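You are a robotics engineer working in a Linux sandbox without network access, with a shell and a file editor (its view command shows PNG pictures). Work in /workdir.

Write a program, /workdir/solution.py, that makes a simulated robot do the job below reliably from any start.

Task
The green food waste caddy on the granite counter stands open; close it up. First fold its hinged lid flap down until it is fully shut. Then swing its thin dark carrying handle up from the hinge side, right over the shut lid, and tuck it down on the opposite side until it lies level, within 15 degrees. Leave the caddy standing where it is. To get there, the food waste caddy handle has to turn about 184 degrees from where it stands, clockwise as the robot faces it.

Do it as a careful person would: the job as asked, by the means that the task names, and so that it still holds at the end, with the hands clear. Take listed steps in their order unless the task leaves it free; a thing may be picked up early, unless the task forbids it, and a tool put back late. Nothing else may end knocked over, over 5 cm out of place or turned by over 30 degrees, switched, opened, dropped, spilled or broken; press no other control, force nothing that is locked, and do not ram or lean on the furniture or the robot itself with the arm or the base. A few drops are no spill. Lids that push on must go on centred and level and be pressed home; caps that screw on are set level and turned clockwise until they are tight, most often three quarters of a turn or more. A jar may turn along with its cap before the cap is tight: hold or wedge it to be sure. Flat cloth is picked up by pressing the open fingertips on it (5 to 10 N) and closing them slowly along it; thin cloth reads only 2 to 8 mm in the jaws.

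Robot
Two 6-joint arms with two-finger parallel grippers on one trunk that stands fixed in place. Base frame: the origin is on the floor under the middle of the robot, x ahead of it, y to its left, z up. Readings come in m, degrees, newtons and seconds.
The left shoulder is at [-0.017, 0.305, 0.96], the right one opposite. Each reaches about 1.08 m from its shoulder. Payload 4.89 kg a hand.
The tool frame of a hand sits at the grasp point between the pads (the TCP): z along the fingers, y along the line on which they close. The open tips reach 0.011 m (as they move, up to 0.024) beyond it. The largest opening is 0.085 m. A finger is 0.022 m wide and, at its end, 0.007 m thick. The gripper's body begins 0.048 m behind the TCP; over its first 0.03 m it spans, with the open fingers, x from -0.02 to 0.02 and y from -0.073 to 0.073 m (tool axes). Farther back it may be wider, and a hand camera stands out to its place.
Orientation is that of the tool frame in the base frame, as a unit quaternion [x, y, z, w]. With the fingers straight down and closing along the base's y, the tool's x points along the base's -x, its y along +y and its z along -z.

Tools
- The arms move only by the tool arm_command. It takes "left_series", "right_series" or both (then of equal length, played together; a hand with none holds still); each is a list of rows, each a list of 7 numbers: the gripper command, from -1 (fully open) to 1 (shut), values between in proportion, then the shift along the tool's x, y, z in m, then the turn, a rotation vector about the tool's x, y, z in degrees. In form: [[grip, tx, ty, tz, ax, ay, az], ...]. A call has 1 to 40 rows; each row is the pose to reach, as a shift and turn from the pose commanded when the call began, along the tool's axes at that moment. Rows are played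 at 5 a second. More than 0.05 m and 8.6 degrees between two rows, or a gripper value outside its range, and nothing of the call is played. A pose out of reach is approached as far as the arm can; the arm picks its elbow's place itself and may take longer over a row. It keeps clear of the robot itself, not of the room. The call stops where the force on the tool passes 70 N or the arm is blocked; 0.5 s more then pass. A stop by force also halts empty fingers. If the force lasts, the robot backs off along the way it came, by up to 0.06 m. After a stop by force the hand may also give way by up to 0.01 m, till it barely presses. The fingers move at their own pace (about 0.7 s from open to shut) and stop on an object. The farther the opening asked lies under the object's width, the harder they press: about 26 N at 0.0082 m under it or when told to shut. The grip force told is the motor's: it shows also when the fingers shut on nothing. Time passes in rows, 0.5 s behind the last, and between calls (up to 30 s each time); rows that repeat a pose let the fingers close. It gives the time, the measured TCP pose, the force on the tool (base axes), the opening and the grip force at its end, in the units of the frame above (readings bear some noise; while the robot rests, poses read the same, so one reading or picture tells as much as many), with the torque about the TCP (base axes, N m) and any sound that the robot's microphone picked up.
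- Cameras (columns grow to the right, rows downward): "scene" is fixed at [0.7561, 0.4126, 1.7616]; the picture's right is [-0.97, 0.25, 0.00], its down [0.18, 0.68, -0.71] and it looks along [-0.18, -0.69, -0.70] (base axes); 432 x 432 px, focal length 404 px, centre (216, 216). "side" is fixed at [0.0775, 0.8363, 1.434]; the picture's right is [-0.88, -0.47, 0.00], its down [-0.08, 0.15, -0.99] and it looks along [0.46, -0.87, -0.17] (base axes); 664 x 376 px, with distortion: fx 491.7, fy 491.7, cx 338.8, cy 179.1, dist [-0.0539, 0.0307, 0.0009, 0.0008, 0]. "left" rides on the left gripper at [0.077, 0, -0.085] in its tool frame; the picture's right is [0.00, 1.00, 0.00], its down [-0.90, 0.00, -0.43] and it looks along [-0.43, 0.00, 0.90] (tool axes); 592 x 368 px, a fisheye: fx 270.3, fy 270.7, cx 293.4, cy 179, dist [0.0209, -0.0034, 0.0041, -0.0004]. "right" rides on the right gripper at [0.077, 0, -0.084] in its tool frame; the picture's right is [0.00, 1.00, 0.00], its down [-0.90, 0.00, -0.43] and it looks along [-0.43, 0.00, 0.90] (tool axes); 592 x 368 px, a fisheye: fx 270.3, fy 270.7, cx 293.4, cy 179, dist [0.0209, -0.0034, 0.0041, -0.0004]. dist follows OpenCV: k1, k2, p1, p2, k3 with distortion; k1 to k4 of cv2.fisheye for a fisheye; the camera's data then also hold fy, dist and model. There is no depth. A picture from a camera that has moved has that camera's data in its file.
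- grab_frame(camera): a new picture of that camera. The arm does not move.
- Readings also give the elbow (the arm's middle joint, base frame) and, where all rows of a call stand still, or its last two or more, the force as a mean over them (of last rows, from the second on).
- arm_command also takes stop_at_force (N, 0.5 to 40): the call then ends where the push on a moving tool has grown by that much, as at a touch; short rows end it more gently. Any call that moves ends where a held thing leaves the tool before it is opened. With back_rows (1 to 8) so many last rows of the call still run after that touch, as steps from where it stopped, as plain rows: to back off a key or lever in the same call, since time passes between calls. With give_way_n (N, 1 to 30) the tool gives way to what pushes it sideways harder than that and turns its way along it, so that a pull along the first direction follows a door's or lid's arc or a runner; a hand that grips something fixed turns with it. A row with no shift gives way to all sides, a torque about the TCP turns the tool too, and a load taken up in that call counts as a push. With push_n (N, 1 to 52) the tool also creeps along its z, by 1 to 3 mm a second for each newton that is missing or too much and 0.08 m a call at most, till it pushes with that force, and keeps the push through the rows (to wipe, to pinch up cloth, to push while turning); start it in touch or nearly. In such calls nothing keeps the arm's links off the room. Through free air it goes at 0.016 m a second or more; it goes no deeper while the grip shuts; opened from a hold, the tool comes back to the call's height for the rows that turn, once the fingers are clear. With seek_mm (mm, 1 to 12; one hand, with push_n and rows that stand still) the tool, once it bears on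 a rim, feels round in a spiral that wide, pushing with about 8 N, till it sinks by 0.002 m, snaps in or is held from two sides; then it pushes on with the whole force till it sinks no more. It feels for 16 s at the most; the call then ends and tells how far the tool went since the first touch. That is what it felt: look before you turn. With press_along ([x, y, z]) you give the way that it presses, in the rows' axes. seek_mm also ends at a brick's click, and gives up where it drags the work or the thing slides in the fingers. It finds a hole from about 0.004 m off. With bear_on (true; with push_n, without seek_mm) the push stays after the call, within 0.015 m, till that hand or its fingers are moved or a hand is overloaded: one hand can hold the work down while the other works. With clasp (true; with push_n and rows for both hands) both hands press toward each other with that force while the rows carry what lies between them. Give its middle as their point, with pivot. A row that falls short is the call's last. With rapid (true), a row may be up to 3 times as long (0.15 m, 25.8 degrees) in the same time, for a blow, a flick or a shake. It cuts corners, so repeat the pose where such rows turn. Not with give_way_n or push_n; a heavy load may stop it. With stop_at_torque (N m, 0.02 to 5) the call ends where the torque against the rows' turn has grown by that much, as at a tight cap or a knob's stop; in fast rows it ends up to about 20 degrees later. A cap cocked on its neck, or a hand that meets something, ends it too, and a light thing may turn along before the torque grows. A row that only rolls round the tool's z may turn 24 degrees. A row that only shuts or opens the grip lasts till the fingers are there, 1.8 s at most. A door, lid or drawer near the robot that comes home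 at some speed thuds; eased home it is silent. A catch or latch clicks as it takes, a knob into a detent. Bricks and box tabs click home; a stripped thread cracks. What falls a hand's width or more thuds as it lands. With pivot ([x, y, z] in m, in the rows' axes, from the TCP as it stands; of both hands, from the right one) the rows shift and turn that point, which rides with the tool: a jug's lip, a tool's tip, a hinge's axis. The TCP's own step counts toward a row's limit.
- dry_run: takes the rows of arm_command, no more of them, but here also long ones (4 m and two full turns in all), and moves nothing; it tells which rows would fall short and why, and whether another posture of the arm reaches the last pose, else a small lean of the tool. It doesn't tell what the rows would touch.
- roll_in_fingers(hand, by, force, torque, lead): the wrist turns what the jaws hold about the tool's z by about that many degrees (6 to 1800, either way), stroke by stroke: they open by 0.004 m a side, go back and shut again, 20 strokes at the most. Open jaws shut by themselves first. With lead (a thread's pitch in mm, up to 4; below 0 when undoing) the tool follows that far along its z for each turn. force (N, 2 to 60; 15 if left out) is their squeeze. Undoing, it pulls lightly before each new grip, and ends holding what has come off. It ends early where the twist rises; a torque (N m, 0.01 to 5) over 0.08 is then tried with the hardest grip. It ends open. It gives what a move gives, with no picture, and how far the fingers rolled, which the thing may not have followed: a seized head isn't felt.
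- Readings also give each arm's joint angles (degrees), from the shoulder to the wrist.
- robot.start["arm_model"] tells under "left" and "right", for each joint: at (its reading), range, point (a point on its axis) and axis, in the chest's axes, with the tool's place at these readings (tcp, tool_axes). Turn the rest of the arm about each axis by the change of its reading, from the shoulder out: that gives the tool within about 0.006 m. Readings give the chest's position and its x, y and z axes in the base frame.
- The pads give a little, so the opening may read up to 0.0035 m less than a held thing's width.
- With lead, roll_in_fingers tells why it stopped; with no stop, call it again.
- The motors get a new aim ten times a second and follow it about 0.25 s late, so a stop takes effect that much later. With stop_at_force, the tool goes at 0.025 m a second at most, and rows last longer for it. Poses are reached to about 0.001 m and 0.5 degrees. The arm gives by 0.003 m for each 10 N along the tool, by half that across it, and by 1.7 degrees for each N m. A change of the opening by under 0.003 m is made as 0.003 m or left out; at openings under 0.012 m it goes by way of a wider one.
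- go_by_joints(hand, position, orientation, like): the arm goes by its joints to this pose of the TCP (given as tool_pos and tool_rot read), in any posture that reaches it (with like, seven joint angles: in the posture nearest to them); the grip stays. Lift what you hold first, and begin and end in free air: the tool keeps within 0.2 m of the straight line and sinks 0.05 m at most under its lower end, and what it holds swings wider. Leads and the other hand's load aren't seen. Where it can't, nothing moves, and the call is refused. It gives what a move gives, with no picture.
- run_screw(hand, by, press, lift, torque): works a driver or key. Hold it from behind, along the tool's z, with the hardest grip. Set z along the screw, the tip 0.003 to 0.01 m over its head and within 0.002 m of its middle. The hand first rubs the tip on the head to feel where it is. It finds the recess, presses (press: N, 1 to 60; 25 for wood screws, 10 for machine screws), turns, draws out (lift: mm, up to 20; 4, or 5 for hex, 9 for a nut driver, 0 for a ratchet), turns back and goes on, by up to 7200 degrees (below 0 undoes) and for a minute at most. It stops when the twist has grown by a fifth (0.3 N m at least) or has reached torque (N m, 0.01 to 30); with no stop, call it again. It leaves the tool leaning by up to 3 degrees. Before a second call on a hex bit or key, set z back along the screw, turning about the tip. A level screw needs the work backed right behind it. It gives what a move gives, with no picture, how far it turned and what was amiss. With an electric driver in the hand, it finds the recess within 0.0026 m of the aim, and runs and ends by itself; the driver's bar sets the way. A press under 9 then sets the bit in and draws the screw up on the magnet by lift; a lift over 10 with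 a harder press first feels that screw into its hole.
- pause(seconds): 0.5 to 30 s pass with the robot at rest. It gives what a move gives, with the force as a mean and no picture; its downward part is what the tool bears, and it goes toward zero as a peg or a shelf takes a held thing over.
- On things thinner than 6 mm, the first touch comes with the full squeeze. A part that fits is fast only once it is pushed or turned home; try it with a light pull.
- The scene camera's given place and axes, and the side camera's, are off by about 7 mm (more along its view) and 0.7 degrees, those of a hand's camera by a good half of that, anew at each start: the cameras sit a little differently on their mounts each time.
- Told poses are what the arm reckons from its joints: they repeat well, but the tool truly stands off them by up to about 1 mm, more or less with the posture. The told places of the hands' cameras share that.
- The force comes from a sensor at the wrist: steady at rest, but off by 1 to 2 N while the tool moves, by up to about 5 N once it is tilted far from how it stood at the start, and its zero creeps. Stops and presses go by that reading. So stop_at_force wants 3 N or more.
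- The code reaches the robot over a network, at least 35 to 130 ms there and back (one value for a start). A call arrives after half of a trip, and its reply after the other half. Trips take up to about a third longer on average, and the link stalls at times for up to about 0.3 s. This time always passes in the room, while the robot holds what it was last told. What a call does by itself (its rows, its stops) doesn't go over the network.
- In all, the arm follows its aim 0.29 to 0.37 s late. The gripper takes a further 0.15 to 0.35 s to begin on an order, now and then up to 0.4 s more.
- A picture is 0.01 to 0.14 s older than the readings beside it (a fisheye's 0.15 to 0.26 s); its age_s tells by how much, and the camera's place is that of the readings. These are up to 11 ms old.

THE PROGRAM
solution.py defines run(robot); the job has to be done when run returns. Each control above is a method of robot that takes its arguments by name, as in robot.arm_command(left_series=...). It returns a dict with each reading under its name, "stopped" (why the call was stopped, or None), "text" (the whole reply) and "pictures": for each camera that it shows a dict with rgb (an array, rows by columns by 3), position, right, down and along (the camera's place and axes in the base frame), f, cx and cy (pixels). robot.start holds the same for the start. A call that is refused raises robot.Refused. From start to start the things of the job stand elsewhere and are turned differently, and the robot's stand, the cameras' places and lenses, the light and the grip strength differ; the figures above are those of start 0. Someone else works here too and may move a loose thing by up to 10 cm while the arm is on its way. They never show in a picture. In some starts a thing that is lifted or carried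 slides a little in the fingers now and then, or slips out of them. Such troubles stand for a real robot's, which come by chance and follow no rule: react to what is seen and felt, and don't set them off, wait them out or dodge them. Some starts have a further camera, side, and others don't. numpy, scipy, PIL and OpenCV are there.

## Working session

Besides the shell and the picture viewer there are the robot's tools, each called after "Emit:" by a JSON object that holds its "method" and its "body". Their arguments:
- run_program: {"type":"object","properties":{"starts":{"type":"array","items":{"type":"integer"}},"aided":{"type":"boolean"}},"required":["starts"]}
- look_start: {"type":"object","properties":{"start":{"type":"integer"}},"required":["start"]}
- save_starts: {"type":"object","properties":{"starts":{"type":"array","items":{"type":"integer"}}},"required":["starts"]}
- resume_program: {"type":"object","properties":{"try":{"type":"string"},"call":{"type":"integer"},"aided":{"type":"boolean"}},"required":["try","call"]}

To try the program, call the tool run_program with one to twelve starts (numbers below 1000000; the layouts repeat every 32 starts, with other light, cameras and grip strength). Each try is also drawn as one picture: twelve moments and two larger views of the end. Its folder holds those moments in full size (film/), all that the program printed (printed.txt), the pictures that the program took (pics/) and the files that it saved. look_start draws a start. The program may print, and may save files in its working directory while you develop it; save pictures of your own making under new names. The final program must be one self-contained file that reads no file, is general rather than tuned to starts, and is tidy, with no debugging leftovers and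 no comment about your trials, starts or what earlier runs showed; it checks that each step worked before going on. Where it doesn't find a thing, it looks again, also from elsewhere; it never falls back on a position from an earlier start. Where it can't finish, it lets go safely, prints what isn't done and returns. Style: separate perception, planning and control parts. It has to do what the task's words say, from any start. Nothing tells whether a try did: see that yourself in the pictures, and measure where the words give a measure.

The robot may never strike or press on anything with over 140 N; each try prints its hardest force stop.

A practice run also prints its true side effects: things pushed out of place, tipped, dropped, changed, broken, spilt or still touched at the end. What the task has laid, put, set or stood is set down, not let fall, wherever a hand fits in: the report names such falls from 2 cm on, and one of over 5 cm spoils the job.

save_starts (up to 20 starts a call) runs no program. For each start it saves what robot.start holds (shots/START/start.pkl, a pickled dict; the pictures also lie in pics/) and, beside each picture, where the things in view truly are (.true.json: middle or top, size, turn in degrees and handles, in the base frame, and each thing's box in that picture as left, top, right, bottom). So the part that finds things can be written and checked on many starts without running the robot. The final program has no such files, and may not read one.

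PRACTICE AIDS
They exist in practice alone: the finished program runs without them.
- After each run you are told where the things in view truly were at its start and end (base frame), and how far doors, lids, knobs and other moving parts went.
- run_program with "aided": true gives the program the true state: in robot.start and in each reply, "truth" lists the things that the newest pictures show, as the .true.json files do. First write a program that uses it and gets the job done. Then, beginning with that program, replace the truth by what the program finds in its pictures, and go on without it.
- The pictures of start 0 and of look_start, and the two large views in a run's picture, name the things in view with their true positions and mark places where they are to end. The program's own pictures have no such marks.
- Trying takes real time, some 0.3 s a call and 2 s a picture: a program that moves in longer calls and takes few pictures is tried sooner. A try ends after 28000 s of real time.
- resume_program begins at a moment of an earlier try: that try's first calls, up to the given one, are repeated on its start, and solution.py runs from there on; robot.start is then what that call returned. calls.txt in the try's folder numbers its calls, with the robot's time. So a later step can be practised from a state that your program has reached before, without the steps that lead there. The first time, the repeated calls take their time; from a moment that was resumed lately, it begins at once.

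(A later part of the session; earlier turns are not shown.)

Emit:
{"method": "run_program", "body": {"starts": [122,123,124,125,126,127,128,129,130,131]}}

```text
start 122: the program ran to its end; ended at 108 s after 72 calls; force stops 0; side effects: none; picture: runs/016_start122/film.png
truly, at the start (base frame, m): food waste caddy lid middle [0.717, 0.163, 1.103], turned to 108.0 degrees (shut 0.0, open 108.0); food waste caddy handle middle [0.731, 0.138, 1.003], turned to -94.0 degrees (shut -94.0, open 94.0)
truly, at the end (base frame, m): food waste caddy lid middle [0.768, 0.072, 1.036], turned to -0.0 degrees (shut 0.0, open 108.0); food waste caddy handle middle [0.803, 0.007, 1.003], turned to 94.0 degrees (shut -94.0, open 94.0)
truly, parts that move: food waste caddy lid turns from 0 (shut) to 108 (open) degrees: 108 at the start, -0 to 108 on the way, -0 at the end; food waste caddy handle turns from -94 (shut) to 94 (open) degrees: -94 at the start, -94 to 94 on the way, 94 at the end; utensil drawer slides from 0 (shut) to 380 (open) mm: 0 at the start, 0 to 0 on the way, 0 at the end; tub drawer slides from 0 (shut) to 380 (open) mm: 0 at the start, 0 to 0 on the way, 0 at the end
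The lid is shut and the handle lies level at the front.

start 123: the program ran to its end; ended at 110 s after 72 calls; force stops 0; side effects: none; picture: runs/016_start123/film.png
truly, at the start (base frame, m): food waste caddy lid middle [0.674, -0.106, 1.103], turned to 108.0 degrees (shut 0.0, open 108.0); food waste caddy handle middle [0.699, -0.091, 1.003], turned to -94.0 degrees (shut -94.0, open 94.0)
truly, at the end (base frame, m): food waste caddy lid middle [0.764, -0.052, 1.036], turned to -0.0 degrees (shut 0.0, open 108.0); food waste caddy handle middle [0.828, -0.014, 1.003], turned to 94.0 degrees (shut -94.0, open 94.0)
truly, parts that move: food waste caddy lid turns from 0 (shut) to 108 (open) degrees: 108 at the start, -0 to 108 on the way, -0 at the end; food waste caddy handle turns from -94 (shut) to 94 (open) degrees: -94 at the start, -94 to 94 on the way, 94 at the end; utensil drawer slides from 0 (shut) to 380 (open) mm: 0 at the start, 0 to 0 on the way, 0 at the end; tub drawer slides from 0 (shut) to 380 (open) mm: 0 at the start, 0 to 0 on the way, 0 at the end
The lid is shut and the handle lies level at the front.

start 124: the program ran to its end; ended at 103 s after 72 calls; force stops 0; side effects: none; picture: runs/016_start124/film.png
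truly, at the start (base frame, m): food waste caddy lid middle [0.925, 0.123, 1.103], turned to 108.0 degrees (shut 0.0, open 108.0); food waste caddy handle middle [0.93, 0.095, 1.003], turned to -94.0 degrees (shut -94.0, open 94.0)
truly, at the end (base frame, m): food waste caddy lid middle [0.945, 0.02, 1.036], turned to -0.0 degrees (shut 0.0, open 108.0); food waste caddy handle middle [0.958, -0.053, 1.003], turned to 94.0 degrees (shut -94.0, open 94.0)
truly, parts that move: food waste caddy lid turns from 0 (shut) to 108 (open) degrees: 108 at the start, -0 to 108 on the way, -0 at the end; food waste caddy handle turns from -94 (shut) to 94 (open) degrees: -94 at the start, -94 to 94 on the way, 94 at the end; tub drawer slides from 0 (shut) to 380 (open) mm: 0 at the start, 0 to 0 on the way, 0 at the end; utensil drawer slides from 0 (shut) to 380 (open) mm: 0 at the start, 0 to 0 on the way, 0 at the end
The lid is shut and the handle lies level at the front.

start 125: the program ran to its end; ended at 104 s after 71 calls; force stops 0; side effects: none; picture: runs/016_start125/film.png
truly, at the start (base frame, m): food waste caddy lid middle [0.879, -0.054, 1.103], turned to 108.0 degrees (shut 0.0, open 108.0); food waste caddy handle middle [0.906, -0.064, 1.003], turned to -94.0 degrees (shut -94.0, open 94.0)
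truly, at the end (base frame, m): food waste caddy lid middle [0.976, -0.091, 1.036], turned to -0.0 degrees (shut 0.0, open 108.0); food waste caddy handle middle [1.044, -0.118, 1.003], turned to 94.0 degrees (shut -94.0, open 94.0)
truly, parts that move: food waste caddy lid turns from 0 (shut) to 108 (open) degrees: 108 at the start, -0 to 108 on the way, -0 at the end; food waste caddy handle turns from -94 (shut) to 94 (open) degrees: -94 at the start, -94 to 94 on the way, 94 at the end; tub drawer slides from 0 (shut) to 380 (open) mm: 0 at the start, 0 to 0 on the way, 0 at the end; utensil drawer slides from 0 (shut) to 380 (open) mm: 0 at the start, 0 to 0 on the way, 0 at the end
The lid is shut and the handle lies level at the front.

start 126: the program ran to its end; ended at 100 s after 72 calls; force stops 0; side effects: none; picture: runs/016_start126/film.png
truly, at the start (base frame, m): food waste caddy lid middle [0.989, -0.123, 1.103], turned to 108.0 degrees (shut 0.0, open 108.0); food waste caddy handle middle [0.995, -0.095, 1.003], turned to -94.0 degrees (shut -94.0, open 94.0)
truly, at the end (base frame, m): food waste caddy lid middle [1.011, -0.02, 1.036], turned to -0.0 degrees (shut 0.0, open 108.0); food waste caddy handle middle [1.025, 0.052, 1.003], turned to 94.0 degrees (shut -94.0, open 94.0)
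truly, parts that move: food waste caddy lid turns from 0 (shut) to 108 (open) degrees: 108 at the start, -0 to 108 on the way, -0 at the end; food waste caddy handle turns from -94 (shut) to 94 (open) degrees: -94 at the start, -94 to 94 on the way, 94 at the end; utensil drawer slides from 0 (shut) to 380 (open) mm: 0 at the start, 0 to 0 on the way, 0 at the end; tub drawer slides from 0 (shut) to 380 (open) mm: 0 at the start, 0 to 0 on the way, 0 at the end
The lid is shut and the handle lies level at the front.

start 127: the program ran to its end; ended at 103 s after 71 calls; force stops 0; side effects: none; picture: runs/016_start127/film.png
truly, at the start (base frame, m): food waste caddy lid middle [0.665, 0.337, 1.103], turned to 108.0 degrees (shut 0.0, open 108.0); food waste caddy handle middle [0.691, 0.349, 1.003], turned to -94.0 degrees (shut -94.0, open 94.0)
truly, at the end (base frame, m): food waste caddy lid middle [0.76, 0.381, 1.036], turned to -0.0 degrees (shut 0.0, open 108.0); food waste caddy handle middle [0.827, 0.413, 1.003], turned to 94.0 degrees (shut -94.0, open 94.0)
truly, parts that move: food waste caddy lid turns from 0 (shut) to 108 (open) degrees: 108 at the start, -0 to 108 on the way, -0 at the end; food waste caddy handle turns from -94 (shut) to 94 (open) degrees: -94 at the start, -94 to 94 on the way, 94 at the end; spoon drawer slides from 0 (shut) to 380 (open) mm: 0 at the start, 0 to 0 on the way, 0 at the end; utensil drawer slides from 0 (shut) to 380 (open) mm: 0 at the start, 0 to 0 on the way, 0 at the end
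The lid is shut and the handle lies level at the front.

start 128: the program ran to its end; ended at 106 s after 71 calls; force stops 0; side effects: none; picture: runs/016_start128/film.png
truly, at the start (base frame, m): food waste caddy lid middle [0.871, -0.081, 1.103], turned to 108.0 degrees (shut 0.0, open 108.0); food waste caddy handle middle [0.86, -0.108, 1.003], turned to -94.0 degrees (shut -94.0, open 94.0)
truly, at the end (base frame, m): food waste caddy lid middle [0.83, -0.178, 1.036], turned to -0.0 degrees (shut 0.0, open 108.0); food waste caddy handle middle [0.801, -0.246, 1.003], turned to 94.0 degrees (shut -94.0, open 94.0)
truly, parts that move: food waste caddy lid turns from 0 (shut) to 108 (open) degrees: 108 at the start, -0 to 108 on the way, -0 at the end; food waste caddy handle turns from -94 (shut) to 94 (open) degrees: -94 at the start, -94 to 94 on the way, 94 at the end; tub drawer slides from 0 (shut) to 380 (open) mm: 0 at the start, 0 to 0 on the way, 0 at the end; utensil drawer slides from 0 (shut) to 380 (open) mm: 0 at the start, 0 to 0 on the way, 0 at the end
The lid is shut and the handle lies level at the front.

start 129: the program ran to its end; ended at 105 s after 71 calls; force stops 0; side effects: none; picture: runs/016_start129/film.png
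truly, at the start (base frame, m): food waste caddy lid middle [0.911, -0.171, 1.103], turned to 108.0 degrees (shut 0.0, open 108.0); food waste caddy handle middle [0.911, -0.142, 1.003], turned to -94.0 degrees (shut -94.0, open 94.0)
truly, at the end (base frame, m): food waste caddy lid middle [0.912, -0.067, 1.036], turned to -0.0 degrees (shut 0.0, open 108.0); food waste caddy handle middle [0.913, 0.008, 1.003], turned to 94.0 degrees (shut -94.0, open 94.0)
truly, parts that move: food waste caddy lid turns from 0 (shut) to 108 (open) degrees: 108 at the start, -0 to 108 on the way, -0 at the end; food waste caddy handle turns from -94 (shut) to 94 (open) degrees: -94 at the start, -94 to 94 on the way, 94 at the end; tub drawer slides from 0 (shut) to 380 (open) mm: 0 at the start, 0 to 0 on the way, 0 at the end; utensil drawer slides from 0 (shut) to 380 (open) mm: 0 at the start, 0 to 0 on the way, 0 at the end
The lid is shut and the handle lies level at the front.

start 130: the program ran to its end; ended at 104 s after 71 calls; force stops 0; side effects: none; picture: runs/016_start130/film.png
truly, at the start (base frame, m): food waste caddy lid middle [0.651, -0.029, 1.103], turned to 108.0 degrees (shut 0.0, open 108.0); food waste caddy handle middle [0.681, -0.032, 1.003], turned to -94.0 degrees (shut -94.0, open 94.0)
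truly, at the end (base frame, m): food waste caddy lid middle [0.755, -0.041, 1.036], turned to -0.0 degrees (shut 0.0, open 108.0); food waste caddy handle middle [0.829, -0.05, 1.003], turned to 94.0 degrees (shut -94.0, open 94.0)
truly, parts that move: food waste caddy lid turns from 0 (shut) to 108 (open) degrees: 108 at the start, -0 to 108 on the way, -0 at the end; food waste caddy handle turns from -94 (shut) to 94 (open) degrees: -94 at the start, -94 to 94 on the way, 94 at the end; tub drawer slides from 0 (shut) to 380 (open) mm: 0 at the start, 0 to 0 on the way, 0 at the end; utensil drawer slides from 0 (shut) to 380 (open) mm: 0 at the start, 0 to 0 on the way, 0 at the end
The lid is shut and the handle lies level at the front.

start 131: the program ran to its end; ended at 110 s after 72 calls; force stops 0; side effects: none; picture: runs/016_start131/film.png
truly, at the start (base frame, m): food waste caddy lid middle [0.834, 0.123, 1.103], turned to 108.0 degrees (shut 0.0, open 108.0); food waste caddy handle middle [0.84, 0.095, 1.003], turned to -94.0 degrees (shut -94.0, open 94.0)
truly, at the end (base frame, m): food waste caddy lid middle [0.858, 0.021, 1.036], turned to -0.0 degrees (shut 0.0, open 108.0); food waste caddy handle middle [0.874, -0.051, 1.003], turned to 94.0 degrees (shut -94.0, open 94.0)
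truly, parts that move: food waste caddy lid turns from 0 (shut) to 108 (open) degrees: 108 at the start, -0 to 108 on the way, -0 at the end; food waste caddy handle turns from -94 (shut) to 94 (open) degrees: -94 at the start, -94 to 94 on the way, 94 at the end; tub drawer slides from 0 (shut) to 380 (open) mm: 0 at the start, 0 to 0 on the way, 0 at the end; utensil drawer slides from 0 (shut) to 380 (open) mm: 0 at the start, 0 to 0 on the way, 0 at the end
The lid is shut and the handle lies level at the front.
```

View /workdir/runs/015_start119/film.png

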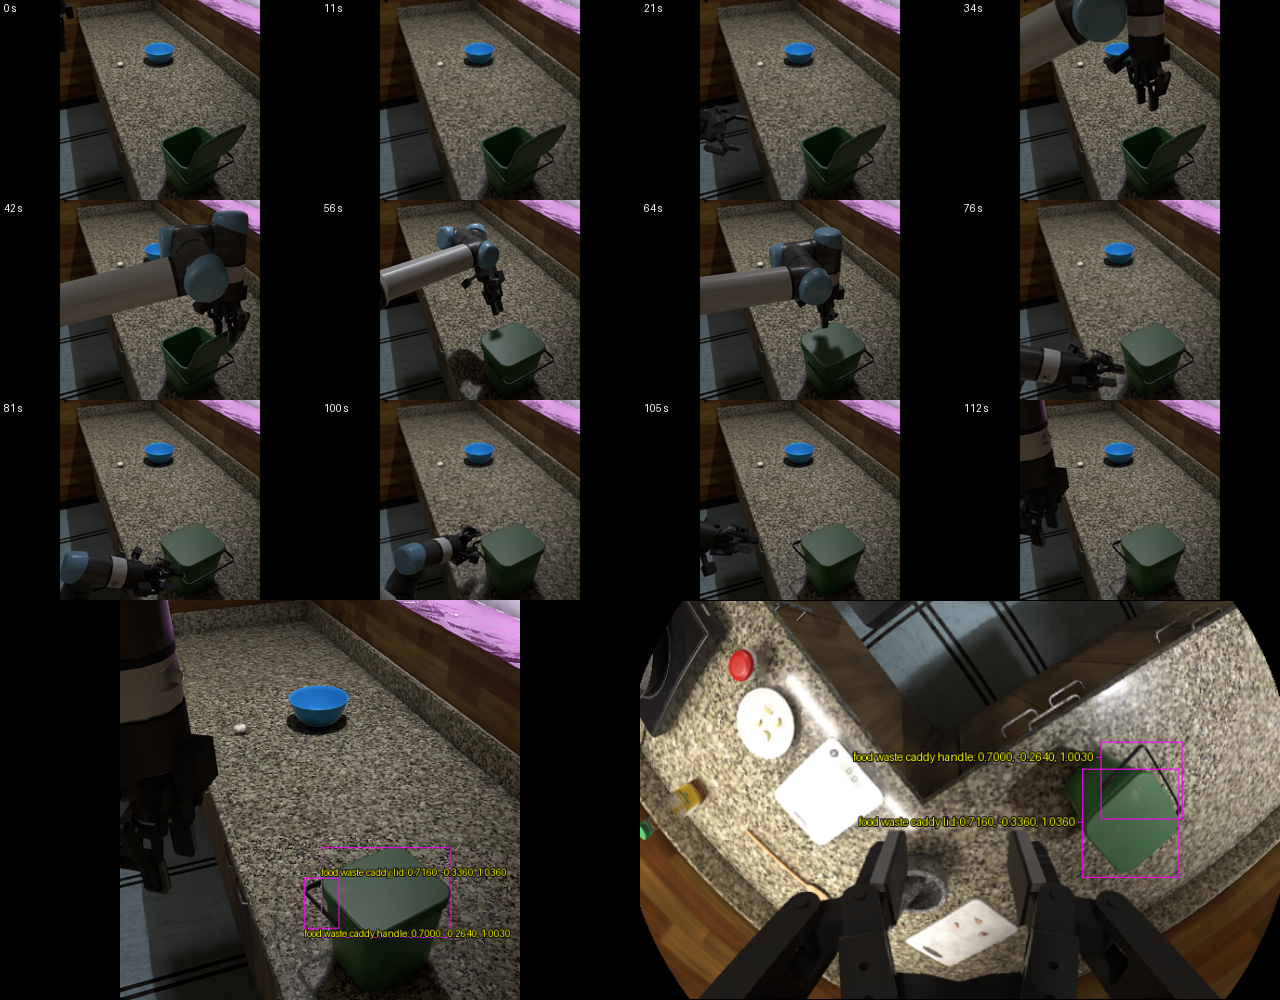

